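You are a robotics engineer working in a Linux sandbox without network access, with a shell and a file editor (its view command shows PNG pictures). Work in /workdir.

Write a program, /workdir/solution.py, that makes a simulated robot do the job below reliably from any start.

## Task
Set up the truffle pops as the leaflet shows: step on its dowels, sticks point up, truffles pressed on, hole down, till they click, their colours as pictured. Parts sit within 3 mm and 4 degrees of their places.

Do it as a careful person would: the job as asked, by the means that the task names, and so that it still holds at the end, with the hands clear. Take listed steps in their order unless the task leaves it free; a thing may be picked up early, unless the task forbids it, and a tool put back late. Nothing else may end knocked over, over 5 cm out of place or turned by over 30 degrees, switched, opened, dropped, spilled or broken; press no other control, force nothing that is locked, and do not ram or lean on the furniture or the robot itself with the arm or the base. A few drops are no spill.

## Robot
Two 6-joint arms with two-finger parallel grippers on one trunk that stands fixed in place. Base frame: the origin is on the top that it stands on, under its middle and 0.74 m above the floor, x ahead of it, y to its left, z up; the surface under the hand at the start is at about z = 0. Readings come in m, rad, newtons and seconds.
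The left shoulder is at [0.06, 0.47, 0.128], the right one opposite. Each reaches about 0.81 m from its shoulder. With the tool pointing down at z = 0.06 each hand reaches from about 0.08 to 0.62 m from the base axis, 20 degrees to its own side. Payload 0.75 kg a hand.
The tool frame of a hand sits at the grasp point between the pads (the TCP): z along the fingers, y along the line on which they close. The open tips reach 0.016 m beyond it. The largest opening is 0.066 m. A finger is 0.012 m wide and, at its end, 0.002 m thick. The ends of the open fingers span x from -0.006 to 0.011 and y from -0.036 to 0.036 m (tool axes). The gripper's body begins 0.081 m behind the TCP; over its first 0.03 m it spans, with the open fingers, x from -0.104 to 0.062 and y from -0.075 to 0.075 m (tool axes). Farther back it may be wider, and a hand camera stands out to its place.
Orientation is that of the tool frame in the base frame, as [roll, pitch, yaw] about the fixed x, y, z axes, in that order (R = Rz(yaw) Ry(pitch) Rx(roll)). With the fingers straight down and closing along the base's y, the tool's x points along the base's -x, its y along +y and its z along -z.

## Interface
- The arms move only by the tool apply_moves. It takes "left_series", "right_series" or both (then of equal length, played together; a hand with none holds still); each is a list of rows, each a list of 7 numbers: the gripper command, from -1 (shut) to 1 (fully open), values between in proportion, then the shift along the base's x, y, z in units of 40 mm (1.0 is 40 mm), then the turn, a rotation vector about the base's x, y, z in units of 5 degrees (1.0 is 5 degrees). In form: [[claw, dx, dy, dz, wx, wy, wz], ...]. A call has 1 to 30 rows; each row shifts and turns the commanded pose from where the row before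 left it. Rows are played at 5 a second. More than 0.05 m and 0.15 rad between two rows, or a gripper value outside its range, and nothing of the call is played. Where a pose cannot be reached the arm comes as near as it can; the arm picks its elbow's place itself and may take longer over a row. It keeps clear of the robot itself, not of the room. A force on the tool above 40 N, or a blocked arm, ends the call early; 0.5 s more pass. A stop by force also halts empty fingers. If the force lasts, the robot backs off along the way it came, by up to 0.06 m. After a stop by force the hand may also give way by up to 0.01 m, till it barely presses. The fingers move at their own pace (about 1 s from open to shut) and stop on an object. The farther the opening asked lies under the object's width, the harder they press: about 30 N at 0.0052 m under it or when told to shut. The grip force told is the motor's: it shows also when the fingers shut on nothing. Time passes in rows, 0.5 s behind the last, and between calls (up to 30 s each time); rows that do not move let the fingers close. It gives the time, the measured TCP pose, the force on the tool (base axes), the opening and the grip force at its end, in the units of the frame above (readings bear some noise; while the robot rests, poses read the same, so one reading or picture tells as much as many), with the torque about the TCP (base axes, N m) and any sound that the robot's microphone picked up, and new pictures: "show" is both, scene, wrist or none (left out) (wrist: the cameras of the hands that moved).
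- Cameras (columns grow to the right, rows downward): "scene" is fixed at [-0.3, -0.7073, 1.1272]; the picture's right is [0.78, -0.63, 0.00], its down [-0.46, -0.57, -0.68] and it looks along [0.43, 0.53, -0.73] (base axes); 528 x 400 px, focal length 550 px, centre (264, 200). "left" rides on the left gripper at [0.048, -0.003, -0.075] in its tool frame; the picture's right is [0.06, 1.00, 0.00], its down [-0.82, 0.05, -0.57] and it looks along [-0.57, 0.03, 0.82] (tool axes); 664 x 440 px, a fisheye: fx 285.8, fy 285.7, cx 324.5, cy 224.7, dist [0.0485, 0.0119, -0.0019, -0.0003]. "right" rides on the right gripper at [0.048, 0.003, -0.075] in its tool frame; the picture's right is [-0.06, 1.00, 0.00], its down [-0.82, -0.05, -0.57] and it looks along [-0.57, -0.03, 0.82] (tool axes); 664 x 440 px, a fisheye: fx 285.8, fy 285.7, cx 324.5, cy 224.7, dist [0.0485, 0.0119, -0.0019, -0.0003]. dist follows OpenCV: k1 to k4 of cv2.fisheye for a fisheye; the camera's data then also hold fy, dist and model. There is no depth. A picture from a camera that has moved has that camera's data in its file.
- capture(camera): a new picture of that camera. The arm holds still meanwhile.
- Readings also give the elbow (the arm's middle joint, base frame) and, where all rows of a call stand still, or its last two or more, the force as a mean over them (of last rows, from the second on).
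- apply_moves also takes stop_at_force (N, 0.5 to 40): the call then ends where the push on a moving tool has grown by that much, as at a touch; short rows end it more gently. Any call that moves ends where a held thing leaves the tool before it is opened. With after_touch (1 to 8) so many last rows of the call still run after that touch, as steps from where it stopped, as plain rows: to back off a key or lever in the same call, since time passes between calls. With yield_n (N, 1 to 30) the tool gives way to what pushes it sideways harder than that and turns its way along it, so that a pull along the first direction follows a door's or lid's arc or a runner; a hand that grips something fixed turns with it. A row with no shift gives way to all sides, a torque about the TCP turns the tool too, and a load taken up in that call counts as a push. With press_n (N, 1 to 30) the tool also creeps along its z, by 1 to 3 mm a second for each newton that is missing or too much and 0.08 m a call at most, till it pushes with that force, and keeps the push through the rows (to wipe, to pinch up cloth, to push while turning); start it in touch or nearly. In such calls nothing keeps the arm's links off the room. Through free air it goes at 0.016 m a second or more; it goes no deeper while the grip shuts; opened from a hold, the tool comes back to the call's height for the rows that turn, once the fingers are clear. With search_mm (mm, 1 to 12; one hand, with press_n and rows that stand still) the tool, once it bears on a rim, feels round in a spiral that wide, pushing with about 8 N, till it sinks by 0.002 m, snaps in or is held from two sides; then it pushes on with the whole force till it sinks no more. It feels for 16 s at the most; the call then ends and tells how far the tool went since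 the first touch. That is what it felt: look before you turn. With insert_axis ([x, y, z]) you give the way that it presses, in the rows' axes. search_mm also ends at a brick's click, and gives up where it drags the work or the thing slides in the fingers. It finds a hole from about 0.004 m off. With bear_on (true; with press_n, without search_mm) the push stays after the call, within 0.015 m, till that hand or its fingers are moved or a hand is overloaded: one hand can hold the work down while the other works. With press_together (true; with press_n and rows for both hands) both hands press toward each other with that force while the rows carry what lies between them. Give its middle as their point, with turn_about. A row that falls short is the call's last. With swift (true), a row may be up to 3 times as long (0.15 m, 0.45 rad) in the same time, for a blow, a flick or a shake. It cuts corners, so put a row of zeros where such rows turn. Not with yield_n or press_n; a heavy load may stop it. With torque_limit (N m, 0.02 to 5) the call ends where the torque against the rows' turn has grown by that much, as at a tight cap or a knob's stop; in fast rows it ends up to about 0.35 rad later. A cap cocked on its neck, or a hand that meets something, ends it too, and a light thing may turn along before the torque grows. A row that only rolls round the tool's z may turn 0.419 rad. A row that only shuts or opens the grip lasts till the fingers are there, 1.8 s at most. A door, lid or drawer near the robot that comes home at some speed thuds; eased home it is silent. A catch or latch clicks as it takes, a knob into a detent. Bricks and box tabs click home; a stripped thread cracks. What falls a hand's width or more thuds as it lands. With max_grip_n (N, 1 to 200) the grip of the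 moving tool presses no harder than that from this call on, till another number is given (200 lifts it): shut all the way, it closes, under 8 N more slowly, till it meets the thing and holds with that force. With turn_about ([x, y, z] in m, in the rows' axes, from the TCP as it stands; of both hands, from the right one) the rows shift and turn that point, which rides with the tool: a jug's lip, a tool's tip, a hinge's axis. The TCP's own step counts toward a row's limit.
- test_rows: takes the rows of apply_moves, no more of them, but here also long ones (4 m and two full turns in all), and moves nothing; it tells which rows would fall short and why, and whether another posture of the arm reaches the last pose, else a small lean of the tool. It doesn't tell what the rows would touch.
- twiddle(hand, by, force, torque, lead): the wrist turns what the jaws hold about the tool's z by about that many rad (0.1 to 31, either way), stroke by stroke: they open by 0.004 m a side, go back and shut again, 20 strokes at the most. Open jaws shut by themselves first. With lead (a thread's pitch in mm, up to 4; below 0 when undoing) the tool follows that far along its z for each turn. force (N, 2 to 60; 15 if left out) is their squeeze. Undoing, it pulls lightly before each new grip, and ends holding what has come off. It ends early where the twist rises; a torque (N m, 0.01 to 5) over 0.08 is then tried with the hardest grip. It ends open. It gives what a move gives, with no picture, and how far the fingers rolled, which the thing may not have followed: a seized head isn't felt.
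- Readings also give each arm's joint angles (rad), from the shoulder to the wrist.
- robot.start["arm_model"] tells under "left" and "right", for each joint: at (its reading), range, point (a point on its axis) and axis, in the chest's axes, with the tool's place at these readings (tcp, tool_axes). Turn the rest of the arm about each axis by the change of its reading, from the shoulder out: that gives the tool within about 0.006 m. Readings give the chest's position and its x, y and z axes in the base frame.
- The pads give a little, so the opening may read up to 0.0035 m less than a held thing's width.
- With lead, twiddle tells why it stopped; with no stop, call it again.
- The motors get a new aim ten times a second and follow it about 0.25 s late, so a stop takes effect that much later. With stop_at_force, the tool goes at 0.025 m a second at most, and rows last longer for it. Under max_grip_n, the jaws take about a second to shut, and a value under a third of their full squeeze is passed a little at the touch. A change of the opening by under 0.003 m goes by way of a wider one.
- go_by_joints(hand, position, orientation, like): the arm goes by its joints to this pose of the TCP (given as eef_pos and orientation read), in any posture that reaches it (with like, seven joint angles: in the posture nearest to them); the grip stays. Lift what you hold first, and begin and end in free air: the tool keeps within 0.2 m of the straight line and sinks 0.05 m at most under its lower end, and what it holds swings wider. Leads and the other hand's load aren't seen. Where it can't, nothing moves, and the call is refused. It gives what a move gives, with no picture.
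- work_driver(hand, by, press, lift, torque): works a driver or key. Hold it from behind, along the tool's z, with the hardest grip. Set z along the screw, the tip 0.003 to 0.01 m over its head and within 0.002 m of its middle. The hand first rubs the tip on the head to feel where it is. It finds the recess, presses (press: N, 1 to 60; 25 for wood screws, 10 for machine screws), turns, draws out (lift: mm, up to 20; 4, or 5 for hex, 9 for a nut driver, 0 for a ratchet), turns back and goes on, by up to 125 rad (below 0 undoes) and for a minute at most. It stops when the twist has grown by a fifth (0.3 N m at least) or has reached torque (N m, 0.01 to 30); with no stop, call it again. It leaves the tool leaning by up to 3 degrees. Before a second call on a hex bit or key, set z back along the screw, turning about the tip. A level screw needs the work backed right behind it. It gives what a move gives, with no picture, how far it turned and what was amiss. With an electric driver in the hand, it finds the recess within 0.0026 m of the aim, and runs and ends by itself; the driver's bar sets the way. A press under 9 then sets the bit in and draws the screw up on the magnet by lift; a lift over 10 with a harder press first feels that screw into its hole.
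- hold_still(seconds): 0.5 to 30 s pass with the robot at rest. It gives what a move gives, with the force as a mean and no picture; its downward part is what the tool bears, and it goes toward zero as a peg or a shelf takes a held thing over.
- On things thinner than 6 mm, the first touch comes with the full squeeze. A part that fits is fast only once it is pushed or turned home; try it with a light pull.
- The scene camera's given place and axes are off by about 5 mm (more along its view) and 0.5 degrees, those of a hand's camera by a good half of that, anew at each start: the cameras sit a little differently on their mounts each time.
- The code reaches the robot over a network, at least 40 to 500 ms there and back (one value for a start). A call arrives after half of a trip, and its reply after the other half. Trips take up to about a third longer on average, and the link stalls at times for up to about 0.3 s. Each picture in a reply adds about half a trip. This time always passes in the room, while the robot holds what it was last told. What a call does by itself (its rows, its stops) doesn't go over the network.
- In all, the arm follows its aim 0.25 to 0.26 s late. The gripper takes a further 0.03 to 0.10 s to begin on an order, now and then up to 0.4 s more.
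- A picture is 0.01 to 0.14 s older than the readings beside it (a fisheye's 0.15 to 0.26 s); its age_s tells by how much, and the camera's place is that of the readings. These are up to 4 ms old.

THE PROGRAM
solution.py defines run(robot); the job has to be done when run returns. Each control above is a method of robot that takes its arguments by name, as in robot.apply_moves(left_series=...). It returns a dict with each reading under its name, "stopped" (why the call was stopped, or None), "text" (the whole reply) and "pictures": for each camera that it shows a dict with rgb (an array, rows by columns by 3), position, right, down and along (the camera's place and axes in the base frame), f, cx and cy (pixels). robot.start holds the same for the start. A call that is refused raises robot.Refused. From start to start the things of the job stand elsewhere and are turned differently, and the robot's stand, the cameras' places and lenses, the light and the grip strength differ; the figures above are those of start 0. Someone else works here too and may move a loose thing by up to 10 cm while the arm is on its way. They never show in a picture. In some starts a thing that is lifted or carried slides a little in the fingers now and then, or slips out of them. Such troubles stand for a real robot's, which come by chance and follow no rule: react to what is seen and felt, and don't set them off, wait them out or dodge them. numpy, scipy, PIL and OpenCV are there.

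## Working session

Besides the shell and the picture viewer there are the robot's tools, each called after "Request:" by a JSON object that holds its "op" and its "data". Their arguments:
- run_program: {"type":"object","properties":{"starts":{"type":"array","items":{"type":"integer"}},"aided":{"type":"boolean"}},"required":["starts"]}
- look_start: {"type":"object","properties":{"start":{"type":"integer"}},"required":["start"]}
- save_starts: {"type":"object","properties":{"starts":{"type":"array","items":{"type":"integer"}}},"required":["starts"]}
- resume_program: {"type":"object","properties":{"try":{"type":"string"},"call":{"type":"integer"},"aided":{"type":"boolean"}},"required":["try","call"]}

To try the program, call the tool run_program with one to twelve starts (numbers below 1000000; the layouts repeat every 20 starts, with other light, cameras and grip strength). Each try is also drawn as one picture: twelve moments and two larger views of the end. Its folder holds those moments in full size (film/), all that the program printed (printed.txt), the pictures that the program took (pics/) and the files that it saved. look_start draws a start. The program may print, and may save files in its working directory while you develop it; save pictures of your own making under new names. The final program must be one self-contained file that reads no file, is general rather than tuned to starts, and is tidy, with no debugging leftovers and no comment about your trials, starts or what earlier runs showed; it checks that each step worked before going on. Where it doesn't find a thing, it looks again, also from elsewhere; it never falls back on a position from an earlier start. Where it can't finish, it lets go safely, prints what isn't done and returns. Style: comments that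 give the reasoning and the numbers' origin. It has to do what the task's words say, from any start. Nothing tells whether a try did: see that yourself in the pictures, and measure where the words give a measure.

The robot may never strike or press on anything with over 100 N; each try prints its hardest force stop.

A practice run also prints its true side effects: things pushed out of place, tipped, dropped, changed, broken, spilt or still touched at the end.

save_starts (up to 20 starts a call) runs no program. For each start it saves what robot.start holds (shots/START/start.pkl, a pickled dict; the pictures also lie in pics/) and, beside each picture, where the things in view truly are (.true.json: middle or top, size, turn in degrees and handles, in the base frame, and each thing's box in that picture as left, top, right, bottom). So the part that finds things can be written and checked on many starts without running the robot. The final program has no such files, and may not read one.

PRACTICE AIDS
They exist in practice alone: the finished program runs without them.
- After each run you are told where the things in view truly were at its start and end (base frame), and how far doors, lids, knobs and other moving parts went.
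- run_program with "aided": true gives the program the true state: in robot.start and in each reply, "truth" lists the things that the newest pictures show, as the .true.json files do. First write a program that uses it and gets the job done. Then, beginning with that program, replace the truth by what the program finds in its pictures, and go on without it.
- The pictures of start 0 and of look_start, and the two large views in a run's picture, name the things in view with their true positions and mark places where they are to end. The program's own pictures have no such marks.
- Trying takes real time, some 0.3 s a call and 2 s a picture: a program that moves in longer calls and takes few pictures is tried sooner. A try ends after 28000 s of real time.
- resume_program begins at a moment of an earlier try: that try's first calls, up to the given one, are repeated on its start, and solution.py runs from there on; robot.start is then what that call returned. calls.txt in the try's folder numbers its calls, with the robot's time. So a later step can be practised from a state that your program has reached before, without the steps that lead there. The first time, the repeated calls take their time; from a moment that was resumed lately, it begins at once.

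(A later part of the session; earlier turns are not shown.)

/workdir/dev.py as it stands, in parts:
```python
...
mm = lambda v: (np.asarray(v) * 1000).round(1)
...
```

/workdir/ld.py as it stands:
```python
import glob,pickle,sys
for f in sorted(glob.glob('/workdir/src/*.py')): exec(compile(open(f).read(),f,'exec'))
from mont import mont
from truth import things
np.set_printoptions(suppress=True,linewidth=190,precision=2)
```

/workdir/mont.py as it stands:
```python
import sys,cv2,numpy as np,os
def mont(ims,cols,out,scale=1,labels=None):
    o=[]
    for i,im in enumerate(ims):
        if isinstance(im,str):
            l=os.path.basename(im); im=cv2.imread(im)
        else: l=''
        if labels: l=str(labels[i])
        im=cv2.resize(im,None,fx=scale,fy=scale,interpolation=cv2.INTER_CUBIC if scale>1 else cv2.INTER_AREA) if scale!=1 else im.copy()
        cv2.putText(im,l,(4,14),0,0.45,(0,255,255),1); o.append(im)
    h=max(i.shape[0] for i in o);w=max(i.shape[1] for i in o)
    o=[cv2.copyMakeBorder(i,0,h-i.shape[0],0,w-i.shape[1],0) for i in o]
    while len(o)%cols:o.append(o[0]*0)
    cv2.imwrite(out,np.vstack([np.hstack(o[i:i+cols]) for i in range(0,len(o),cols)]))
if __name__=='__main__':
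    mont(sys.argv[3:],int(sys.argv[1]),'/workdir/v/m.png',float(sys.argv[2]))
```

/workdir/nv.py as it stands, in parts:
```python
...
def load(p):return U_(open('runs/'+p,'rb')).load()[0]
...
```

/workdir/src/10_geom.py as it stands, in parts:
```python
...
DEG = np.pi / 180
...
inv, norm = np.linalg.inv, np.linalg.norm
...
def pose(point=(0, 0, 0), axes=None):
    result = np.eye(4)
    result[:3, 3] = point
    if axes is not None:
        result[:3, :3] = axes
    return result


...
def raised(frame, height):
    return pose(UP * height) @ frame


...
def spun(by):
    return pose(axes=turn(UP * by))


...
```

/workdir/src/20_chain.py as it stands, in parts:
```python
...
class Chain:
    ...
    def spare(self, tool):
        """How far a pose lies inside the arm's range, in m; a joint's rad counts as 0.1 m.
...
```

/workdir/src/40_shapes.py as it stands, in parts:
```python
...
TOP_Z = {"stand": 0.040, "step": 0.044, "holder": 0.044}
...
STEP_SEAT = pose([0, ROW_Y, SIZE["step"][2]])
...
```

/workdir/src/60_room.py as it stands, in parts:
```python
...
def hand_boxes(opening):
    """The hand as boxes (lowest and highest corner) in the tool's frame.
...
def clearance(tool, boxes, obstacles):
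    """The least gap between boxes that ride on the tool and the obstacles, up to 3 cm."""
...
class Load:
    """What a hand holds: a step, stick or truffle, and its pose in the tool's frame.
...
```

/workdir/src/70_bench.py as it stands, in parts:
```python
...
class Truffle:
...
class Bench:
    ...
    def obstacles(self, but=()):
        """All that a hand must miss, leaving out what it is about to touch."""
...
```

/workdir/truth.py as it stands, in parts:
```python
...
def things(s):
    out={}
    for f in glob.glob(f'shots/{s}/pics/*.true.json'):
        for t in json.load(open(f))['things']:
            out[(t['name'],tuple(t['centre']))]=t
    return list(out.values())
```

```bash
cd /workdir && cat src/90_job.py
```

```text
# ---------------------------------------------------------------------------
# The job, in the leaflet's order
# ---------------------------------------------------------------------------


def best_of(plans, failure):
    """The plan with the highest merit, without that first item."""
    best = max(plans, key=lambda plan: plan[0], default=NO_WAY)
    if best[0] == -np.inf:
        raise Setback(failure)
    say('   merit', mm(best[0]))  #DEV
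    return best[1:]


class Job(Handling):
    def __init__(self, robot):
        super().__init__(robot)
        self.surveyed = self.upset = self.checked = False

    @staticmethod
    def due(done):
        """The places that come next: the step's row is finished before the lower one."""
        missing = [place for place in range(len(PLACES)) if place not in done]
        return [place for place in missing if place // 4 == missing[0] // 4]

    # -- the step -------------------------------------------------------------

    def turn_for_step(self, arm, hold):
        return self.best_turn(arm, self.blocks["stand"] @ STEP_SEAT, hold, Load.OPENING["step"],
                              self.obstacles(but=["step"]), (0, np.pi))

    def plan_step(self):
        plans, obstacles = [], self.obstacles(but=["step"])
        for arm, lean in itertools.product(self.arms, (10, 0, 20, 30, 40, -15)):
            hold = Load.hold("step", lean)
            merit, spin = self.best_turn(arm, self.blocks["step"], hold, Load.OPENING["step"], obstacles, (0, np.pi))
            plans.append((merit + self.turn_for_step(arm, hold)[0], arm, spin, hold))
        return best_of(plans, "no hand can bring the step to the stand")

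    def fit_step(self):
        arm = self.carrier("step")
        if arm is None:
            arm, spin, hold = self.plan_step()

            def follow():
                self.watch(arm, "step")
                self.belief.touched("step", 0.5)
                return self.blocks["step"]

            self.pick(arm, "step", self.blocks["step"], spin @ inv(hold), follow)
            del self.blocks["step"]
            self.lift(arm, 0.01)
        spin, = best_of([self.turn_for_step(arm, arm.load.frame)], "the dowels are out of reach")

        def seat():
            return self.blocks["stand"] @ STEP_SEAT @ spin

        self.hover(arm, seat, 0.07)
        self.thread(arm, seat, DOWEL_HEIGHT)
        self.push_home(arm, seat, DOWEL_HEIGHT)
        self.let_go(arm)
        self.step_on = True
        self.belief.touched("stand", 2)
        self.watch(arm, "stand")

    # -- the sticks -----------------------------------------------------------

    def turn_for_stick(self, arm, hole, hold):
        return self.best_turn(arm, self.socket(*hole), hold, Load.OPENING["stick"],
                              self.obstacles(but=[hole]), watching=hole[0])

    def plan_stick(self):
        """Which hand takes which stick, and for which place; those far from the holder first.

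        Where no hand reaches both the holder and a place, a stick is moved on to it from
        another hole of its row. A steep lean, which sees less well, comes last.
        """
        holder = self.blocks["holder"][:3, 3]
        feeder = min(self.arms, key=lambda arm: norm(holder - arm.chain.shoulder))
        places = sorted(self.due(self.filled["stand"]), key=lambda p: -norm(self.pop(p)[:3, 3] - feeder.chain.shoulder))
        slots = [("holder", slot) for slot in sorted(self.filled["holder"])]
        in_row = [("stand", place) for place in self.filled["stand"] if place // 4 == places[0] // 4]
        for leans, place, sources in itertools.product(((5, 15, 25, 35), (43, 50)), places, (slots, in_row)):
            plans = []
            for arm, lean in itertools.product(self.arms, leans):
                hold = Load.hold("stick", lean)
                planting = self.turn_for_stick(arm, ("stand", place), hold)[0]
                for source in sources[:2] + sources[2:][-2:] if planting > -np.inf else ():
                    merit, spin = self.turn_for_stick(arm, source, hold)
                    if spin is not None:
                        plans.append((merit + planting, arm, source, spin @ inv(hold), place))
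            if plans:
                return best_of(plans, "")
        raise Setback("no stick can be brought to the stand")

    def take_stick(self):
        arm, (name, index), way, place = self.plan_stick()
        say('STICK', arm.hand, name, index, '->', place, 'lean', round(angle(way[:3, 2], -UP) / DEG))  #DEV

        def follow():
            self.watch(arm, name)
            return self.socket(name, index)

        self.pick(arm, "stick", self.socket(name, index), way, follow)
        self.filled[name].discard(index)
        # The fingers have drawn it into the plane between them.
        foot, along = arm.load.frame[:3, 3] * [1, 0, 1], arm.load.frame[:3, 2] * [1, 0, 1]
        arm.load.frame = pose(foot, axes_along(unit(along)))
        self.lift(arm, DEPTH[name] + 0.004)
        self.belief.touched(name)
        return arm, [place]

    def plant_stick(self):
        arm, places = self.carrier("stick"), self.due(self.filled["stand"])
        if arm is None:
            arm, places = self.take_stick()
        spin, place = best_of([(*self.turn_for_stick(arm, ("stand", place), arm.load.frame), place) for place in places],
                              "the stick can't be brought to a hole")

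        def seat():
            return self.socket("stand", place) @ spin

        self.hover(arm, seat, DEPTH["stand"] + 0.05)
        arm.go(raised(seat(), DEPTH["stand"] + 0.015) @ inv(arm.load.frame), pace=0.012)
        self.thread(arm, seat, DEPTH["stand"])
        self.push_home(arm, seat, DEPTH["stand"])
        self.filled["stand"].add(place)
        self.let_go(arm)
        self.belief.touched("stand")
        self.watch(arm, "stand")
        self.point_of(arm, place)

    def point_of(self, arm, place):
        """How far the point of a stick, which leans in its loose hole, is off its place."""
        socket = inv(arm.view.frame) @ self.socket("stand", place)
        stick = Stick(arm.view, socket, DEPTH["stand"] / 2, ((0.07, 20), (0.07, 20), (0, 0)), DEPTH["stand"])
        offset = carry(inv(socket) @ stick.pose, UP * STICK_LENGTH) - UP * STICK_LENGTH
        say('   point', place, mm(offset), round(stick.sides, 2), round(stick.point, 2), tr('stick', carry(arm.view.frame @ stick.pose, UP * .05))); note('point', arm.view, T=stick.pose, T0=socket)  #DEV
        if stick.sides < 0.12:
            raise Setback(f"no stick is seen upright at place {place + 1}")
        return offset

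    # -- the truffles ---------------------------------------------------------

    def turn_for_pop(self, arm, place, hold):
        """The hand may lean so far only as its camera still sees the point from the side."""
        hole = -hold[:3, 2]
        if angle(hole, UP) > 34 * DEG or hole[0] < -0.1:
            return NO_WAY
        return self.best_turn(arm, self.pop(place), hold, Load.OPENING["truffle"],
                              self.obstacles(but=[("stand", place)]), watching="stand")

    @staticmethod
    def downward(hole, share=1.0):
        """The tool direction nearest to a held truffle's hole that can face the board."""
        lean = share * np.clip(np.arctan2(hole[0], hole[2]), -36 * DEG, 46 * DEG)
        return unit(np.array([np.sin(lean), share * np.clip(hole[1], -0.2, 0.2), np.cos(lean)]))

    def plan_truffle(self, arms, truffle, place, rims=()):
        """The grip that brings a truffle on its stick at once, or else rights it furthest."""
        obstacles = np.concatenate([self.obstacles(but=[truffle]), beads(rims, 0)])
        groups = [ALL_ROUND]
        if 30 * DEG < angle(truffle.hole, -UP) < 160 * DEG:  # it can only be swung about the closing line
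            groups = [[heading(truffle.hole) + by] for by in ALL_ROUND if abs(np.sin(by)) < 0.8]
        plans = []
        for arm, lean, turns in itertools.product(arms, (-36, -25, -10, 5, 12, 20, 28, 38, 46), groups):
            hold = Load.hold("truffle", lean)
            merit, spin = self.best_turn(arm, pose(truffle.middle), hold, Load.OPENING["truffle"], obstacles, turns)
            if spin is not None:
                way = spin @ inv(hold)
                hole = way[:3, :3].T @ truffle.hole
                onward = self.turn_for_pop(arm, place, pose(hold[:3, 3], axes_along(-hole)))[0]
                plans.append((merit + max(onward, -0.02 - 0.03 * angle(hole, self.downward(hole))), arm, way))
        return best_of(plans, f"no hand can take the {truffle.flavour} truffle")

    @staticmethod
    def rims_near(arm, truffle):
        """Points on the tray's rim or the board's edge beside a truffle, at fingertip height."""
        view = arm.view
        points = truffle.middle + grid((0.04, 16), (0.04, 16), (0, 0)) - UP * 0.007
        rays, middle = (inv(arm.tool)[:3, :3] @ (p - view.frame[:3, 3]).T for p in (points, truffle.middle))
        clear = angle(rays.T, middle) > 1.25 * TRUFFLE_RADIUS / norm(middle)
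        clear &= -rays[0] < 0.4 * rays[2]  # short of the fingertips
        pixels = view.pixels(points)
        return points[clear & view.shows(pixels, 8) & (sample(view.roughness(), pixels) > 0.035)] - UP * 0.005

    def find_truffle(self, place):
        """A loose truffle of the place's flavour, looked for all over the bench if none is known."""
        looks = self.sweep()
        while True:
            fitting = [truffle for truffle in self.truffles if truffle.flavour == self.flavours[place]]
            if fitting:
                return min(fitting, key=lambda truffle: (truffle.misses, -truffle.middle[1]))
            arm = next(looks, None)
            if arm is None:
                raise Setback(f"no {self.flavours[place]} truffle is to be seen")
            self.note_all(arm.view)

    def take_truffle(self, place):
        truffle = self.find_truffle(place)
        truffle.misses += 1
        arm, _ = self.plan_truffle(self.arms, truffle, place)
        arm.set_grip(Load.OPENING["truffle"])
        self.peer(arm, truffle.middle, 0.18)
        self.note_truffles(arm.view)

        def follow():
            ball = Ball(arm.view, carry(inv(arm.view.frame), truffle.middle), 25)
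            if ball.cover < 0.4 or ball.flavour != truffle.flavour:
                raise Setback(f"the {truffle.flavour} truffle isn't where it was")
            truffle.middle, hole = carry(arm.view.frame, ball.middle), ball.hole(arm.view)
            if hole is not None:
                truffle.hole = arm.view.frame[:3, :3] @ hole
            say('     ball', mm(truffle.middle), round(norm(ball.middle), 3), round(ball.cover, 2), 'dark', round(ball.darkness, 2), 'tilt', round(angle(truffle.hole, -UP) / DEG), tr('truffle', truffle.middle))  #DEV
            return pose(truffle.middle)

        follow()
        note('rims', arm.view, middle=truffle.middle, rims=self.rims_near(arm, truffle))  #DEV
        _, way = self.plan_truffle([arm], truffle, place, self.rims_near(arm, truffle))
        say('TRUFFLE', arm.hand, truffle.flavour, '->', place, 'lean', round(np.arctan2(-way[2, 0], -way[2, 2]) / DEG))  #DEV
        self.pick(arm, "truffle", pose(truffle.middle), way, follow)
        self.truffles = [other for other in self.truffles if other is not truffle]
        arm.load.frame[:3, :3] = axes_along(arm.tool[:3, :3].T @ -truffle.hole)
        arm.load.flavour = truffle.flavour
        self.lift(arm, 0.01)
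        return arm

    def find_hole(self, arm):
        """Show the held truffle to the other hand's camera: its underside, then its flanks.

        The hands meet midway between the shoulders, above the finished pops. If the hole
        doesn't show, a finger covers it. Gives whether it was seen.
        """
        other, side, load = self.other(arm), arm.side, arm.load
        meeting, axes = np.array([0.32, 0.05 * side, 0.26]), tool_axes(side * 90 * DEG, 55 * DEG)
        outlook = pose(meeting + [0, -0.165 * side, -0.035] - axes @ other.mount[:3, 3], axes)
        self.park(other)
        other.set_grip(WIDEST)
        for azimuth, lean, spin in ((85, 70, 0), (15, 60, 75), (15, 60, -75)):
            shown = pose(meeting, tool_axes(-side * azimuth * DEG, lean * DEG)) @ spun(spin * DEG)
            if spin == 0:
                self.travel(arm, shown, look=True)
                self.travel(other, outlook, look=True)
            else:
                arm.go(shown, look=True)
                other.look()
            self.check_load(arm)
            for eye in (other, arm):
                ball = Ball(eye.view, (inv(eye.camera) @ arm.tool @ load.frame)[:3, 3], 30)
                hole = ball.hole(eye.view) if ball.cover > 0.4 else None
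                say('   hole', eye.hand, spin, round(ball.cover, 2), getattr(ball, 'darkness', None), tl(arm)); note('hole', eye.view, middle=(arm.tool @ load.frame)[:3, 3])  #DEV
                if hole is not None:
                    hole = (inv(arm.tool) @ eye.camera)[:3, :3] @ hole
                    say('   hole off', (turn_of(turn_between(-load.frame[:3, 2], hole)) / DEG).round(1), 'tilt', round(angle(arm.tool[:3, :3] @ hole, -UP) / DEG))  #DEV
                    load.frame[:3, :3] = axes_along(-hole)
                    return True
        load.frame[:3, :3] = axes_along(Y * np.copysign(1, load.frame[1, 2]))
        return False

    def plan_rest(self, arm, place):
        """A flat free spot for a held truffle, handy for the arm that is to take it from there."""
        hole, obstacles = -arm.load.frame[:3, 2], self.obstacles()
        taker = arm
        if angle(hole, self.downward(hole)) < 20 * DEG:
            taker = max(self.arms, key=lambda arm: max(
                self.turn_for_pop(arm, place, Load.hold("truffle", lean))[0] for lean in (12, 28)))
        spots = SPOTS[self.flat] + UP * 0.015
        room = KDTree(obstacles[:, :2]).query(spots[:, :2])[0]
        awkward = np.abs(norm(spots - taker.chain.shoulder, axis=1) - 0.4) + 0.3 * np.abs(spots[:, 1])
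        order = [i for i in np.argsort(awkward - 3 * np.minimum(room, 0.09)) if room[i] > 0.045]
        for share, spot in itertools.product((1.0, 0.7, 0.3), spots[order]):
            hold = pose(arm.load.frame[:3, 3], axes_along(-self.downward(hole, share)))
            merit, spin = self.best_turn(arm, pose(spot), hold, Load.OPENING["truffle"], obstacles)
            if merit > 0:
                return pose(spot) @ spin @ inv(hold) @ arm.load.frame
        raise Setback("there is no room to lay the truffle down")

    def lay_down(self, arm, place):
        """Lay a held truffle down with its hole as low as can be, to be gripped anew."""
        rest, load = self.plan_rest(arm, place), arm.load
        say('LAY', mm(rest[:3, 3]), 'tilt', round(angle(rest[:3, 2], UP) / DEG))  #DEV
        self.park(self.other(arm))
        self.travel(arm, raised(rest, 0.05) @ inv(load.frame), look=True)
        self.check_load(arm)
        arm.go(raised(rest, 0.015) @ inv(load.frame), pace=0.012)
        arm.go(raised(rest, -0.003) @ inv(load.frame), pace=0.004, free=False)
        lying = arm.tool @ load.frame
        say('   laid', mm(lying[:3, 3]), arm.force, tl(arm))  #DEV
        self.truffles.append(Truffle(lying[:3, 3], load.flavour, -lying[:3, 2]))
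        self.truffles[-1].misses = -1  # it is the one to go on with
        self.let_go(arm)
        say('   lies', tr('truffle', lying[:3, 3]))  #DEV

    def press(self, arm, place, spin):
        """Set the held truffle on the point of a stick and press it till it clicks."""
        def seat(offset=(0, 0, 0)):
            return self.pop(place) @ pose(offset) @ spin

        self.hover(arm, seat, 0.06)
        point, clicks = self.point_of(arm, place), arm.clicks
        arm.go(raised(seat(point), 0.03) @ inv(arm.load.frame), pace=0.012)
        self.thread(arm, lambda: seat(point), TRUFFLE_RADIUS)
        # It clicks under a light push once it is square on the stick; if it isn't, rock it.
        for beyond, rock in ((0.003, 0), (0.006, 0), (0.004, 6), (0.004, -6), (0.004, 12), (0.004, -12), (0.009, 0)):
            if arm.clicks > clicks:
                break
            hold = arm.load.frame.copy()
            hold[:3, :3] = turn(Y * rock * DEG) @ hold[:3, :3]
            arm.go(raised(seat(), -beyond) @ inv(hold), pace=0.003, look=True, free=False)
            self.height_over(arm, seat, 0)
        if arm.clicks == clicks:
            raise Setback("the truffle doesn't click")
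        self.topped.add(place)
        self.let_go(arm)
        self.belief.touched("stand")
        self.watch(arm, "stand")
        say('   POP', place, tr('truffle', self.pop(place)[:3, 3]))  #DEV

    def top_stick(self):
        place = max(self.due(self.topped), key=lambda place: self.pop(place)[1, 3])
        arm = self.carrier("truffle") or self.take_truffle(place)
        spin = self.turn_for_pop(arm, place, arm.load.frame)[1] if self.find_hole(arm) else None
        if spin is None or arm.load.flavour != self.flavours[place]:
            self.lay_down(arm, place)
        else:
            self.press(arm, place, spin)

    # -- from start to end ------------------------------------------------------

    def recover(self):
        """After a setback: get the hands clear and look afresh at what is still needed."""
        for arm in self.arms:
            arm.ease()
            if arm.load and not arm.load.fills(arm.opening):
                arm.load = None
            if arm.load is None and arm.grip < -0.9:
                arm.set_grip(arm.opening + 0.014)
            if arm.tool[2, 3] < 0.19:
                arm.go(raised(arm.tool, 0.03), pace=0.005, free=False)
                arm.go(self.lifted(arm, arm.tool, 0.21), pace=0.02)
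        if self.surveyed:
            self.locate("stand")
            if not self.step_on and not self.carrier("step"):
                self.locate("step")
            elif self.filled["holder"]:
                self.locate("holder")
        self.upset = False

    def advance(self):
        if self.upset:
            self.recover()
        elif not self.surveyed:
            self.survey()
            self.surveyed = True
            say('SURVEY', self.flavours, self.panel, len(self.truffles), self.flat.sum(), tr('stand', self.blocks['stand'][:3, 3]))  #DEV
        elif not self.step_on:
            self.fit_step()
        elif self.due(self.filled["stand"]):
            self.plant_stick()
        elif self.due(self.topped):
            self.top_stick()
        else:
            for arm in self.arms:
                self.park(arm)
            self.checked = True


def run(robot):
    robot = begin(robot)  #DEV
    job, setbacks = Job(robot), 0
    job = resumed(job)  #DEV
    for _ in range(90):
        if ckpt(job): break  #DEV
        try:
            job.advance()
        except Setback as setback:
            print(f"Setback: {setback}.")
            say('SETBACK', setback)  #DEV
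            job.upset, setbacks = True, setbacks + 1
        if job.checked or setbacks > 5:
            break
    say('END', job.checked, job.filled, job.topped, 'cpu', time.process_time())  #DEV
```

```bash
cd /workdir && cat dev.py build.py plan.py nv.py sub.py truth.py
```

```text
# ---- dev hooks ----
import pickle, time, os, sys, traceback
cv2.setNumThreads(1)
np.set_printoptions(suppress=True, linewidth=200, precision=3)
mm = lambda v: (np.asarray(v) * 1000).round(1)
class DevRobot:
    def __init__(s, robot):
        s.r = robot; s.start = robot.start; s.Refused = robot.Refused; s.n = 0; s.t = 0; s.truth = {}; s.last = robot.start; s.pics = []
    def __getattr__(s, name):
        def f(**kw):
            r = getattr(s.r, name)(**kw); s.n += 1; s.t = r.get('t', s.t); s.last = r
            if 'truth' in r: s.truth = r['truth']
            for c, p in (r.get('pictures') or {}).items():
                p['id'] = f'{s.n:04d}_{c}'; os.makedirs('im', exist_ok=True)
                cv2.imwrite(f'im/{p["id"]}.jpg', np.asarray(p['rgb'])[..., ::-1], [cv2.IMWRITE_JPEG_QUALITY, 97, cv2.IMWRITE_JPEG_SAMPLING_FACTOR, cv2.IMWRITE_JPEG_SAMPLING_FACTOR_444])
            x = [l for l in r['text'].split('\n') if not l.startswith(('left_', 'right_', 'chest', 't:', 'taken', 'left joints', 'right joints', 'truth'))]
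            if x: say('   >>', ' | '.join(x)[:260])
            return r
        return f
DR = None
LOGF = None
def say(*a):
    global LOGF
    if LOGF is None: LOGF = open('log.txt', 'w')
    print(f'[{DR.n} {DR.t:.0f}]', *a, file=LOGF, flush=True)
def tr(name, near):
    c = [t for t in DR.truth if name in t['name']]
    if not c: return None
    t = min(c, key=lambda t: norm(t['centre'] - near))
    return f"TRUE d{mm(t['centre'] - near)} z{t['centre'][2]} yaw{t['yaw']} tilt{t['tilt']}" if norm(t['centre'] - near) < .03 else None
def note(tag, view, **kw):
    with open('notes.pkl', 'ab') as f: pickle.dump(dict(tag=tag, id=view.id, frame=view.frame, cast=view.cast, lens=view.lens, **kw), f)
_vi = View.__init__
def _v(s, p, *a): _vi(s, p, *a); s.id = p.get('id'); s.lens = {k: v for k, v in p.items() if k != 'rgb'}
View.__init__ = _v
_bf = Belief.fit
def _f(s, arm, view, name, shape):
    F = _bf(s, arm, view, name, shape)
    say(f'      fit {arm.hand[0]} {name} e{F.edge_count} h{F.hole_count} s{F.surprise:.1f}', mm(F.change[:3]), (F.change[3:] / DEG).round(1))
    return F
Belief.fit = _f
def tl(arm):
    l = arm.load; return tr(l.kind, carry(arm.tool @ l.frame, UP * {'step': -.015, 'stick': .05, 'truffle': 0}[l.kind]))
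RESUME = None; STOP = lambda job: False
class P_(pickle.Pickler):
    def persistent_id(s, o):
        if isinstance(o, DevRobot): return 'robot'
        if isinstance(o, type) and globals().get(o.__name__) is o and o.__module__ == Arm.__module__: return 'c' + o.__name__
class U_(pickle.Unpickler):
    def persistent_load(s, i): return DR if i == 'robot' else None if i == 'none' else globals()[i[1:]]
View.__getstate__ = lambda s: {k: s.__dict__[k] for k in ('focal', 'centre', 'dist', 'size', 'frame')}
def ckpt(job):
    os.makedirs('ck', exist_ok=True)
    with open(f'ck/{DR.n}.pkl', 'wb') as f: P_(f).dump((job, DR.n))
    return STOP(job)
def begin(robot):
    global DR
    DR = DevRobot(robot)
    if RESUME: Job.__init__ = lambda s, r: None
    return DR
def resumed(job):
    if RESUME: job, DR.n = U_(open('/workdir/runs/' + RESUME, 'rb')).load()
    return job
import glob,sys
src=''.join(open(f).read() for f in sorted(glob.glob('/workdir/src/*.py'))).rstrip()+'\n'
if 'final' not in sys.argv:
    src+='\n\n'+open('/workdir/dev.py').read()
    for a in sys.argv[1:]: src+='\n'+(open(a).read() if a.endswith('.py') else a)+'\n'
else: src=''.join(l for l in src.splitlines(True) if not l.rstrip().endswith('#DEV'))
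open('/workdir/solution.py','w').write(src)
compile(src,'solution.py','exec')
from nv import *
import time
G['say']=lambda *a:M.append(a[1]) if a[0]=='   merit' else None
for s in map(int,sys.argv[1:]) if sys.argv[1:] else range(20):
    class R:start=pickle.load(open(f'shots/{s}/start.pkl','rb'))
    j=Job(R);T=things(s);M=[];t0=time.process_time();o=[]
    for t in T:
        c=np.array(t['centre'])
        for n in('stand','step'):
            if n in t['name']:j.blocks[n]=pose([*c[:2],TOP_Z[n]])@spun(t['yaw']*DEG)
        if 'truffle' in t['name']:j.truffles.append(Truffle(c,t['name'].split()[0]))
    j.blocks['holder']=pose([*np.mean([t['centre'][:2] for t in T if 'stick' in t['name']],0),.044])@spun(np.pi/2)
    j.panel=np.array([max(j.blocks['holder'][0,3]+.2,max(t.middle[0] for t in j.truffles)+.05,j.blocks['step'][0,3]+.07),-.1,.058])
    j.flat=(SPOTS[:,1]>-.08)&(SPOTS[:,0]>.2)
    try:
        a,sp,h=j.plan_step();o.append(f'step {a.hand[0]}{angle(h[:3,2],-UP)/DEG:.0f}({M[-1]:.0f})')
    except Setback as e:o.append(str(e))
    del j.blocks['step'];j.step_on=True
    try:
        while j.due(j.filled['stand']) and len(o)<20:
            a,(n,i),w,p=j.plan_stick();j.filled[n].discard(i);j.filled['stand'].add(p);o.append(f'{a.hand[0]}{n[0]}{i}>{p}/{angle(w[:3,2],-UP)/DEG:.0f}({M[-1]:.0f})')
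    except Setback as e:o.append(str(e))
    o.append('\n     ');j.filled={'holder':set(),'stand':set(range(8))}
    while j.due(j.topped):
        p=max(j.due(j.topped),key=lambda p:j.pop(p)[1,3]);t=max(j.truffles,key=lambda t:t.middle[1],default=Truffle(np.array([.45,-.2,.029]),''))
        try:
          for k in range(3):
            a,w=j.plan_truffle(j.arms,t,p);j.truffles=[u for u in j.truffles if u is not t];a.load=Load('truffle',inv(w));m=j.turn_for_pop(a,p,inv(w))[0]
            o.append(f'{a.hand[0]}>{p}/{np.arctan2(-w[2,0],-w[2,2])/DEG:.0f}({M[-1]:.0f},{m*1000:.0f})')
            if m>-1:break
            t=Truffle(j.plan_rest(a,p)[:3,3],'')
        except Setback as e:o.append(str(e)+str(t.middle));j.truffles=[u for u in j.truffles if u is not t]
        j.topped.add(p)
    print(s,f'{time.process_time()-t0:.0f}s',*o,flush=True)
from ld import *
def notes(run):
    f=open(f'runs/{run}/notes.pkl','rb');N=[]
    try:
        while 1:N.append(pickle.load(f))
    except EOFError:pass
    for n in N:n['run']=run
    return N
def V(n):
    s=int(n['run'].split('start')[1]);cam=n['id'].split('_')[1]
    p=dict(n.get('lens') or pickle.load(open(f'shots/{s}/start.pkl','rb'))['pictures'][cam]);p['rgb']=cv2.imread(f"runs/{n['run']}/im/{n['id']}.jpg")[...,::-1]
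    v=View(p,n.get('cast'));v.frame=n['frame'];return v
def crop(v,c,r=50,k=4,marks=(),im=None):
    im=v.raw[...,::-1] if im is None else im
    M=np.array([[k,0,k*(r-c[0])],[0,k,k*(r-c[1])]],float);o=cv2.warpAffine(np.ascontiguousarray(im),M,(int(2*r*k),int(2*r*k)),flags=cv2.INTER_CUBIC)
    for p,col in marks:
        for q in np.reshape(p,(-1,2)):cv2.circle(o,tuple((M@np.r_[q,1]).round().astype(int).tolist()),1,col,-1)
    return o
class U_(pickle.Unpickler):
    def persistent_load(s, i): return None if i in('robot','none') else G[i[1:]]
import ld;G=ld.__dict__;G['say']=print;G['mm']=mm=lambda v:(np.asarray(v)*1000).round(1);G['note']=G['tr']=G['tl']=lambda *a,**k:None
def load(p):return U_(open('runs/'+p,'rb')).load()[0]
def draw(v,frame,shape,k=2,im=None,col=(0,0,255)):
    if im is None: im=cv2.resize(v.raw[...,::-1],None,fx=k,fy=k,interpolation=cv2.INTER_CUBIC)
    ol,h=shape(inv(frame)[:3,3]);P=[s[0]+t*(s[1]-s[0]) for S in ol.values() for s in S for t in np.linspace(0,1,int(norm(s[1]-s[0])/.004)+2)]+list(h)
    for p in v.project(carry(frame,P)):cv2.circle(im,(int(round(p[0]*k+(k-1)/2)),int(round(p[1]*k+(k-1)/2))),1,col,-1)
    return im
def sub(f,a,b):
    s=open(f).read();assert s.count(a)==1,(f,a,s.count(a));open(f,'w').write(s.replace(a,b))
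def span(f,a,b,new):
    s=open(f).read();assert s.count(a)==1,(f,a,s.count(a));i=s.index(a);j=s.index(b,i+len(a)) if b else len(s);open(f,'w').write(s[:i]+new+s[j:])
import json,glob
def things(s):
    out={}
    for f in glob.glob(f'shots/{s}/pics/*.true.json'):
        for t in json.load(open(f))['things']:
            out[(t['name'],tuple(t['centre']))]=t
    return list(out.values())
```

```bash
cd /workdir && nproc && free -g && python3 build.py && (for s in 7 9 14 16; do python3 plan.py $s & done; wait) && python3 - <<'E'
from truth import things
for s in range(20):
    o=[]
    for t in things(s):
        if 'stand' in t['name'] or 'step' in t['name']: o.append((t['name'][-5:],t['centre'][:2],t['yaw']))
    st=[t['centre'][:2] for t in things(s) if 'stick' in t['name']]
    import numpy as np
    print(s,sorted(o),np.mean(st,0).round(3))
E
```

```text
2
               total        used        free      shared  buff/cache   available
Mem:               3           0           3           0           0           3
Swap:              0           0           0
14 5s step r30(4) lh7>3/35(19) lh6>2/25(26) lh5>1/15(29) lh4>0/5(31) lh3>7/25(26) lh2>6/15(28) lh1>5/5(30) lh0>4/5(29) 
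      l>0/28(26,13) r>1/12(29,15) r>2/5(31,15) r>3/5(31,15) r>4/12(26,12) r>5/20(24,12) r>6/20(26,12) r>7/20(26,12)
16 7s step l30(2) lh0>3/5(29) lh1>2/5(29) lh6>1/5(29) lh7>0/5(30) lh5>7/5(29) lh4>6/5(30) lh2>5/5(28) lh3>4/5(30) 
      l>0/5(30,15) l>1/20(27,13) r>2/5(-5,-inf) l>2/5(31,15) r>3/28(14,4) r>4/28(20,9) r>5/28(22,12) r>6/20(26,12) r>7/20(26,12)
7 8s step r0(23) rh0>0/35(15) rs0>1/5(30) rs1>0/5(30) rs0>1/5(30) rs1>0/5(30) rs0>1/5(30) rs1>0/5(30) rs0>1/5(30) rs1>0/5(30) rs0>1/5(30) rs1>0/5(30) rs0>1/5(30) rs1>0/5(30) rs0>1/5(30) rs1>0/5(30) rs0>1/5(30) rs1>0/5(30) rs0>1/5(30) rs1>0/5(30) 
      r>3/12(29,14) r>2/5(28,15) r>1/5(31,15) r>0/5(30,15) r>7/5(27,12) r>6/20(24,10) r>5/20(24,10) r>4/20(23,10)
9 10s no hand can bring the step to the stand lh0>0/5(29) lh1>1/5(29) lh6>2/5(29) lh7>3/5(31) lh5>4/5(30) lh4>5/5(30) lh2>6/5(29) lh3>7/5(30) 
      l>0/5(30,15) r>1/20(26,13) r>2/12(28,13) r>3/5(29,14) r>4/5(-5,-inf) l>4/5(30,15) r>5/5(-5,-inf) l>5/12(24,9) r>6/5(-5,-inf) l>6/12(24,9) r>7/12(18,3)
0 [(' step', [0.461, 0.28], 89.0), ('stand', [0.2, 0.093], -141.0)] [0.334 0.3  ]
1 [(' step', [0.434, 0.062], -99.0), ('stand', [0.199, -0.004], -64.0)] [0.327 0.238]
2 [(' step', [0.384, 0.057], -90.0), ('stand', [0.165, 0.086], 101.0)] [0.329 0.297]
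3 [(' step', [0.416, 0.197], 94.0), ('stand', [0.175, 0.106], -135.0)] [0.328 0.35 ]
4 [(' step', [0.432, 0.039], 96.0), ('stand', [0.236, 0.004], -89.0)] [0.318 0.245]
5 [(' step', [0.424, 0.002], -91.0), ('stand', [0.227, -0.013], 154.0)] [0.376 0.243]
6 [(' step', [0.382, -0.034], -90.0), ('stand', [0.181, -0.02], 83.0)] [0.326 0.206]
7 [(' step', [0.389, -0.04], -90.0), ('stand', [0.188, -0.163], 86.0)] [0.334 0.2  ]
8 [(' step', [0.389, 0.01], -90.0), ('stand', [0.182, 0.135], 107.0)] [0.334 0.25 ]
9 [(' step', [0.389, 0.11], -90.0), ('stand', [0.239, 0.063], -175.0)] [0.334 0.35 ]
10 [(' step', [0.435, 0.018], -90.0), ('stand', [0.228, -0.041], -1.0)] [0.381 0.258]
11 [(' step', [0.439, 0.072], -90.0), ('stand', [0.299, 0.072], -90.0)] [0.384 0.312]
12 [(' step', [0.377, -0.009], -106.0), ('stand', [0.218, -0.004], 65.0)] [0.372 0.207]
13 [(' step', [0.464, 0.047], -115.0), ('stand', [0.21, 0.04], 136.0)] [0.382 0.293]
14 [(' step', [0.429, -0.028], -89.0), ('stand', [0.289, -0.031], -89.0)] [0.37 0.21]
15 [(' step', [0.383, 0.034], -91.0), ('stand', [0.21, 0.027], 27.0)] [0.33  0.274]
16 [(' step', [0.424, 0.092], -91.0), ('stand', [0.272, 0.116], -47.0)] [0.372 0.332]
17 [(' step', [0.479, 0.195], 93.0), ('stand', [0.216, 0.113], -68.0)] [0.384 0.3  ]
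18 [(' step', [0.492, -0.044], 93.0), ('stand', [0.227, -0.036], -62.0)] [0.375 0.21 ]
19 [(' step', [0.437, -0.042], -90.0), ('stand', [0.212, -0.045], -122.0)] [0.381 0.198]
```

View /workdir/start0/pics/000_scene.png

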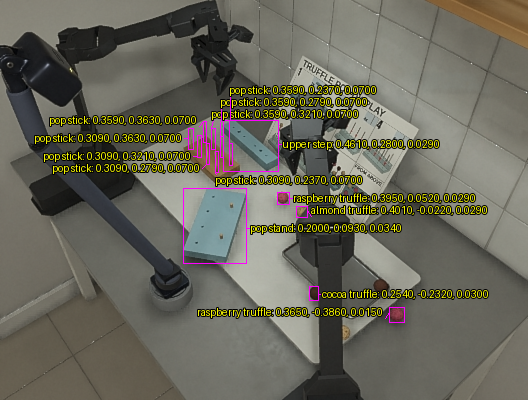

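```bash
cd /workdir && cat > p9.py <<'E'
from nv import *
G['say']=lambda *a:None
for s in map(int,sys.argv[1:]):
    class R:start=pickle.load(open(f'shots/{s}/start.pkl','rb'))
    j=Job(R);T=things(s)
    for t in T:
        c=np.array(t['centre'])
        for n in('stand','step'):
            if n in t['name']:j.blocks[n]=pose([*c[:2],TOP_Z[n]])@spun(t['yaw']*DEG)
        if 'truffle' in t['name']:j.truffles.append(Truffle(c,t['name'].split()[0]))
    j.blocks['holder']=pose([*np.mean([t['centre'][:2] for t in T if 'stick' in t['name']],0),.044])@spun(np.pi/2)
    j.panel=np.array([max(j.blocks['holder'][0,3]+.2,max(t.middle[0] for t in j.truffles)+.05,j.blocks['step'][0,3]+.07),-.1,.058])
    print(s,j.panel,[t.middle for t in j.truffles])
    ob=j.obstacles(but=['step'])
    for arm in j.arms:
        for lean in (0,10,20,30,40):
            hold=Load.hold('step',lean);o=[]
            for f in (j.blocks['step'],j.blocks['stand']@STEP_SEAT):
                for by in (0,np.pi):
                    tool=f@spun(by)@inv(hold)
                    g=[clearance(tool,hand_boxes(.06),ob[i:i+1]) for i in range(len(ob))]
                    o.append((mm(min(arm.chain.spare(tool),arm.chain.spare(raised(tool,.06)))).item(),mm(min(g)).item(),ob[np.argmin(g)][:3].round(2).tolist()))
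            print(arm.hand,lean,o)
E
python3 p9.py 9 14 16
```

```text
9 [ 0.53 -0.1   0.06] [array([ 0.28, -0.3 ,  0.03]), array([ 0.19, -0.15,  0.03]), array([ 0.21, -0.24,  0.03]), array([ 0.29, -0.21,  0.03]), array([ 0.23, -0.05,  0.03]), array([ 0.44, -0.12,  0.03])]
left 0 [(77.7, -1.4, [0.35, 0.1, 0.04]), (49.9, -1.4, [0.35, 0.1, 0.04]), (73.6, 5.0, [0.24, 0.07, 0.04]), (73.6, 5.0, [0.24, 0.07, 0.04])]
left 10 [(69.5, -1.4, [0.35, 0.1, 0.04]), (42.4, -1.4, [0.35, 0.1, 0.04]), (65.3, 4.0, [0.24, 0.07, 0.04]), (80.1, 4.0, [0.23, 0.07, 0.04])]
left 20 [(53.7, -0.7, [0.34, 0.13, 0.04]), (32.0, -1.4, [0.35, 0.1, 0.04]), (55.9, 4.7, [0.24, 0.07, 0.04]), (81.7, 4.7, [0.23, 0.07, 0.04])]
left 30 [(42.4, -3.2, [0.34, 0.13, 0.04]), (11.3, -1.5, [0.35, 0.09, 0.04]), (46.0, 4.7, [0.23, 0.07, 0.04]), (81.9, 4.7, [0.24, 0.07, 0.04])]
left 40 [(38.5, -3.3, [0.34, 0.13, 0.04]), (-8.0, -3.5, [0.35, 0.09, 0.04]), (36.1, 4.0, [0.23, 0.07, 0.04]), (84.7, 4.0, [0.24, 0.07, 0.04])]
right 0 [(-93.8, -1.4, [0.35, 0.1, 0.04]), (-93.8, -1.4, [0.35, 0.1, 0.04]), (24.0, 5.0, [0.24, 0.07, 0.04]), (24.0, 5.0, [0.24, 0.07, 0.04])]
right 10 [(-122.6, -1.4, [0.35, 0.1, 0.04]), (-64.0, -1.4, [0.35, 0.1, 0.04]), (10.5, 4.0, [0.24, 0.07, 0.04]), (37.8, 4.0, [0.23, 0.07, 0.04])]
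right 20 [(-149.7, -0.7, [0.34, 0.13, 0.04]), (-34.1, -1.4, [0.35, 0.1, 0.04]), (-2.4, 4.7, [0.24, 0.07, 0.04]), (51.5, 4.7, [0.23, 0.07, 0.04])]
right 30 [(-174.6, -3.2, [0.34, 0.13, 0.04]), (-5.1, -1.5, [0.35, 0.09, 0.04]), (-14.3, 4.7, [0.23, 0.07, 0.04]), (64.6, 4.7, [0.24, 0.07, 0.04])]
right 40 [(-196.6, -3.3, [0.34, 0.13, 0.04]), (22.1, -3.5, [0.35, 0.09, 0.04]), (-25.0, 4.0, [0.23, 0.07, 0.04]), (76.6, 4.0, [0.24, 0.07, 0.04])]
14 [ 0.57 -0.1   0.06] [array([ 0.41, -0.36,  0.03]), array([ 0.48, -0.2 ,  0.03]), array([ 0.46, -0.47,  0.01]), array([ 0.27, -0.41,  0.03]), array([ 0.48, -0.01,  0.03]), array([ 0.39, -0.49,  0.01])]
left 0 [(-48.3, -2.0, [0.48, -0.01, 0.03]), (-48.3, -2.0, [0.48, -0.01, 0.03]), (-1.7, 5.0, [0.28, -0.03, 0.04]), (-1.7, 5.0, [0.28, -0.03, 0.04])]
left 10 [(-20.6, -3.0, [0.48, -0.01, 0.03]), (-75.2, -0.8, [0.48, -0.01, 0.03]), (28.4, 4.0, [0.28, -0.03, 0.04]), (-30.4, 4.0, [0.28, -0.04, 0.04])]
left 20 [(7.1, -3.4, [0.48, -0.01, 0.03]), (-100.5, 0.7, [0.48, -0.01, 0.03]), (59.2, 4.7, [0.28, -0.03, 0.04]), (-57.2, 4.7, [0.28, -0.04, 0.04])]
left 30 [(34.1, -5.3, [0.48, -0.01, 0.03]), (-123.7, 1.6, [0.48, -0.01, 0.03]), (43.3, 4.7, [0.28, -0.04, 0.04]), (-81.3, 4.7, [0.28, -0.03, 0.04])]
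left 40 [(44.8, -7.1, [0.48, -0.01, 0.03]), (-144.3, 2.2, [0.48, -0.01, 0.03]), (25.7, 4.0, [0.28, -0.04, 0.04]), (-102.5, 4.0, [0.28, -0.03, 0.04])]
right 0 [(-5.8, -2.0, [0.48, -0.01, 0.03]), (-5.8, -2.0, [0.48, -0.01, 0.03]), (30.7, 5.0, [0.28, -0.03, 0.04]), (48.7, 5.0, [0.28, -0.03, 0.04])]
right 10 [(-30.6, -3.0, [0.48, -0.01, 0.03]), (19.8, -0.8, [0.48, -0.01, 0.03]), (21.7, 4.0, [0.28, -0.03, 0.04]), (77.1, 4.0, [0.28, -0.04, 0.04])]
right 20 [(-54.1, -3.4, [0.48, -0.01, 0.03]), (45.4, 0.7, [0.48, -0.01, 0.03]), (-3.4, 4.7, [0.28, -0.03, 0.04]), (57.0, 4.7, [0.28, -0.04, 0.04])]
right 30 [(-75.6, -5.3, [0.48, -0.01, 0.03]), (55.9, 1.6, [0.48, -0.01, 0.03]), (-26.1, 4.7, [0.28, -0.04, 0.04]), (39.1, 4.7, [0.28, -0.03, 0.04])]
right 40 [(-94.9, -7.1, [0.48, -0.01, 0.03]), (45.4, 2.2, [0.48, -0.01, 0.03]), (-46.0, 4.0, [0.28, -0.04, 0.04]), (27.5, 4.0, [0.28, -0.03, 0.04])]
16 [ 0.57 -0.1   0.06] [array([ 0.29, -0.05,  0.03]), array([ 0.26, -0.23,  0.03]), array([ 0.49, -0.25,  0.03]), array([ 0.24, -0.11,  0.03]), array([ 0.33, -0.19,  0.03]), array([ 0.27, -0.31,  0.03])]
left 0 [(43.1, -0.3, [0.38, 0.08, 0.04]), (43.1, -0.3, [0.38, 0.08, 0.04]), (79.4, 5.0, [0.26, 0.12, 0.04]), (-10.1, 5.0, [0.26, 0.12, 0.04])]
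left 10 [(66.8, -0.3, [0.38, 0.08, 0.04]), (20.0, -0.3, [0.38, 0.08, 0.04]), (56.4, 4.0, [0.26, 0.12, 0.04]), (-11.9, 4.0, [0.27, 0.11, 0.04])]
left 20 [(62.9, -0.2, [0.38, 0.08, 0.04]), (-1.9, -1.5, [0.39, 0.07, 0.04]), (32.7, 4.7, [0.26, 0.12, 0.04]), (-13.0, 4.7, [0.27, 0.11, 0.04])]
left 30 [(50.9, 1.7, [0.38, 0.08, 0.04]), (-22.0, -4.0, [0.39, 0.07, 0.04]), (8.3, 4.7, [0.27, 0.11, 0.04]), (-13.3, 4.7, [0.26, 0.12, 0.04])]
left 40 [(45.4, 3.7, [0.38, 0.08, 0.04]), (-40.0, -5.4, [0.39, 0.07, 0.04]), (-13.4, 4.0, [0.27, 0.11, 0.04]), (-13.1, 4.0, [0.26, 0.12, 0.04])]
right 0 [(-96.5, -0.3, [0.38, 0.08, 0.04]), (-96.5, -0.3, [0.38, 0.08, 0.04]), (-83.7, 5.0, [0.26, 0.12, 0.04]), (-83.7, 5.0, [0.26, 0.12, 0.04])]
right 10 [(-124.7, -0.3, [0.38, 0.08, 0.04]), (-67.5, -0.3, [0.38, 0.08, 0.04]), (-98.1, 4.0, [0.26, 0.12, 0.04]), (-69.0, 4.0, [0.27, 0.11, 0.04])]
right 20 [(-151.2, -0.2, [0.38, 0.08, 0.04]), (-38.4, -1.5, [0.39, 0.07, 0.04]), (-111.9, 4.7, [0.26, 0.12, 0.04]), (-54.5, 4.7, [0.27, 0.11, 0.04])]
right 30 [(-175.5, 1.7, [0.38, 0.08, 0.04]), (-10.1, -4.0, [0.39, 0.07, 0.04]), (-124.6, 4.7, [0.27, 0.11, 0.04]), (-40.7, 4.7, [0.26, 0.12, 0.04])]
right 40 [(-197.1, 3.7, [0.38, 0.08, 0.04]), (16.2, -5.4, [0.39, 0.07, 0.04]), (-135.9, 4.0, [0.27, 0.11, 0.04]), (-28.0, 4.0, [0.26, 0.12, 0.04])]
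```

```bash
cd /workdir && ls shots/9/pics && python3 mont.py 2 1.5 shots/9/pics/*scene.png shots/14/pics/*scene.png shots/16/pics/*scene.png shots/7/pics/*scene.png
```

```text
000_left.json
000_left.png
000_left.true.json
000_right.json
000_right.png
000_right.true.json
000_scene.json
000_scene.png
000_scene.true.json
```

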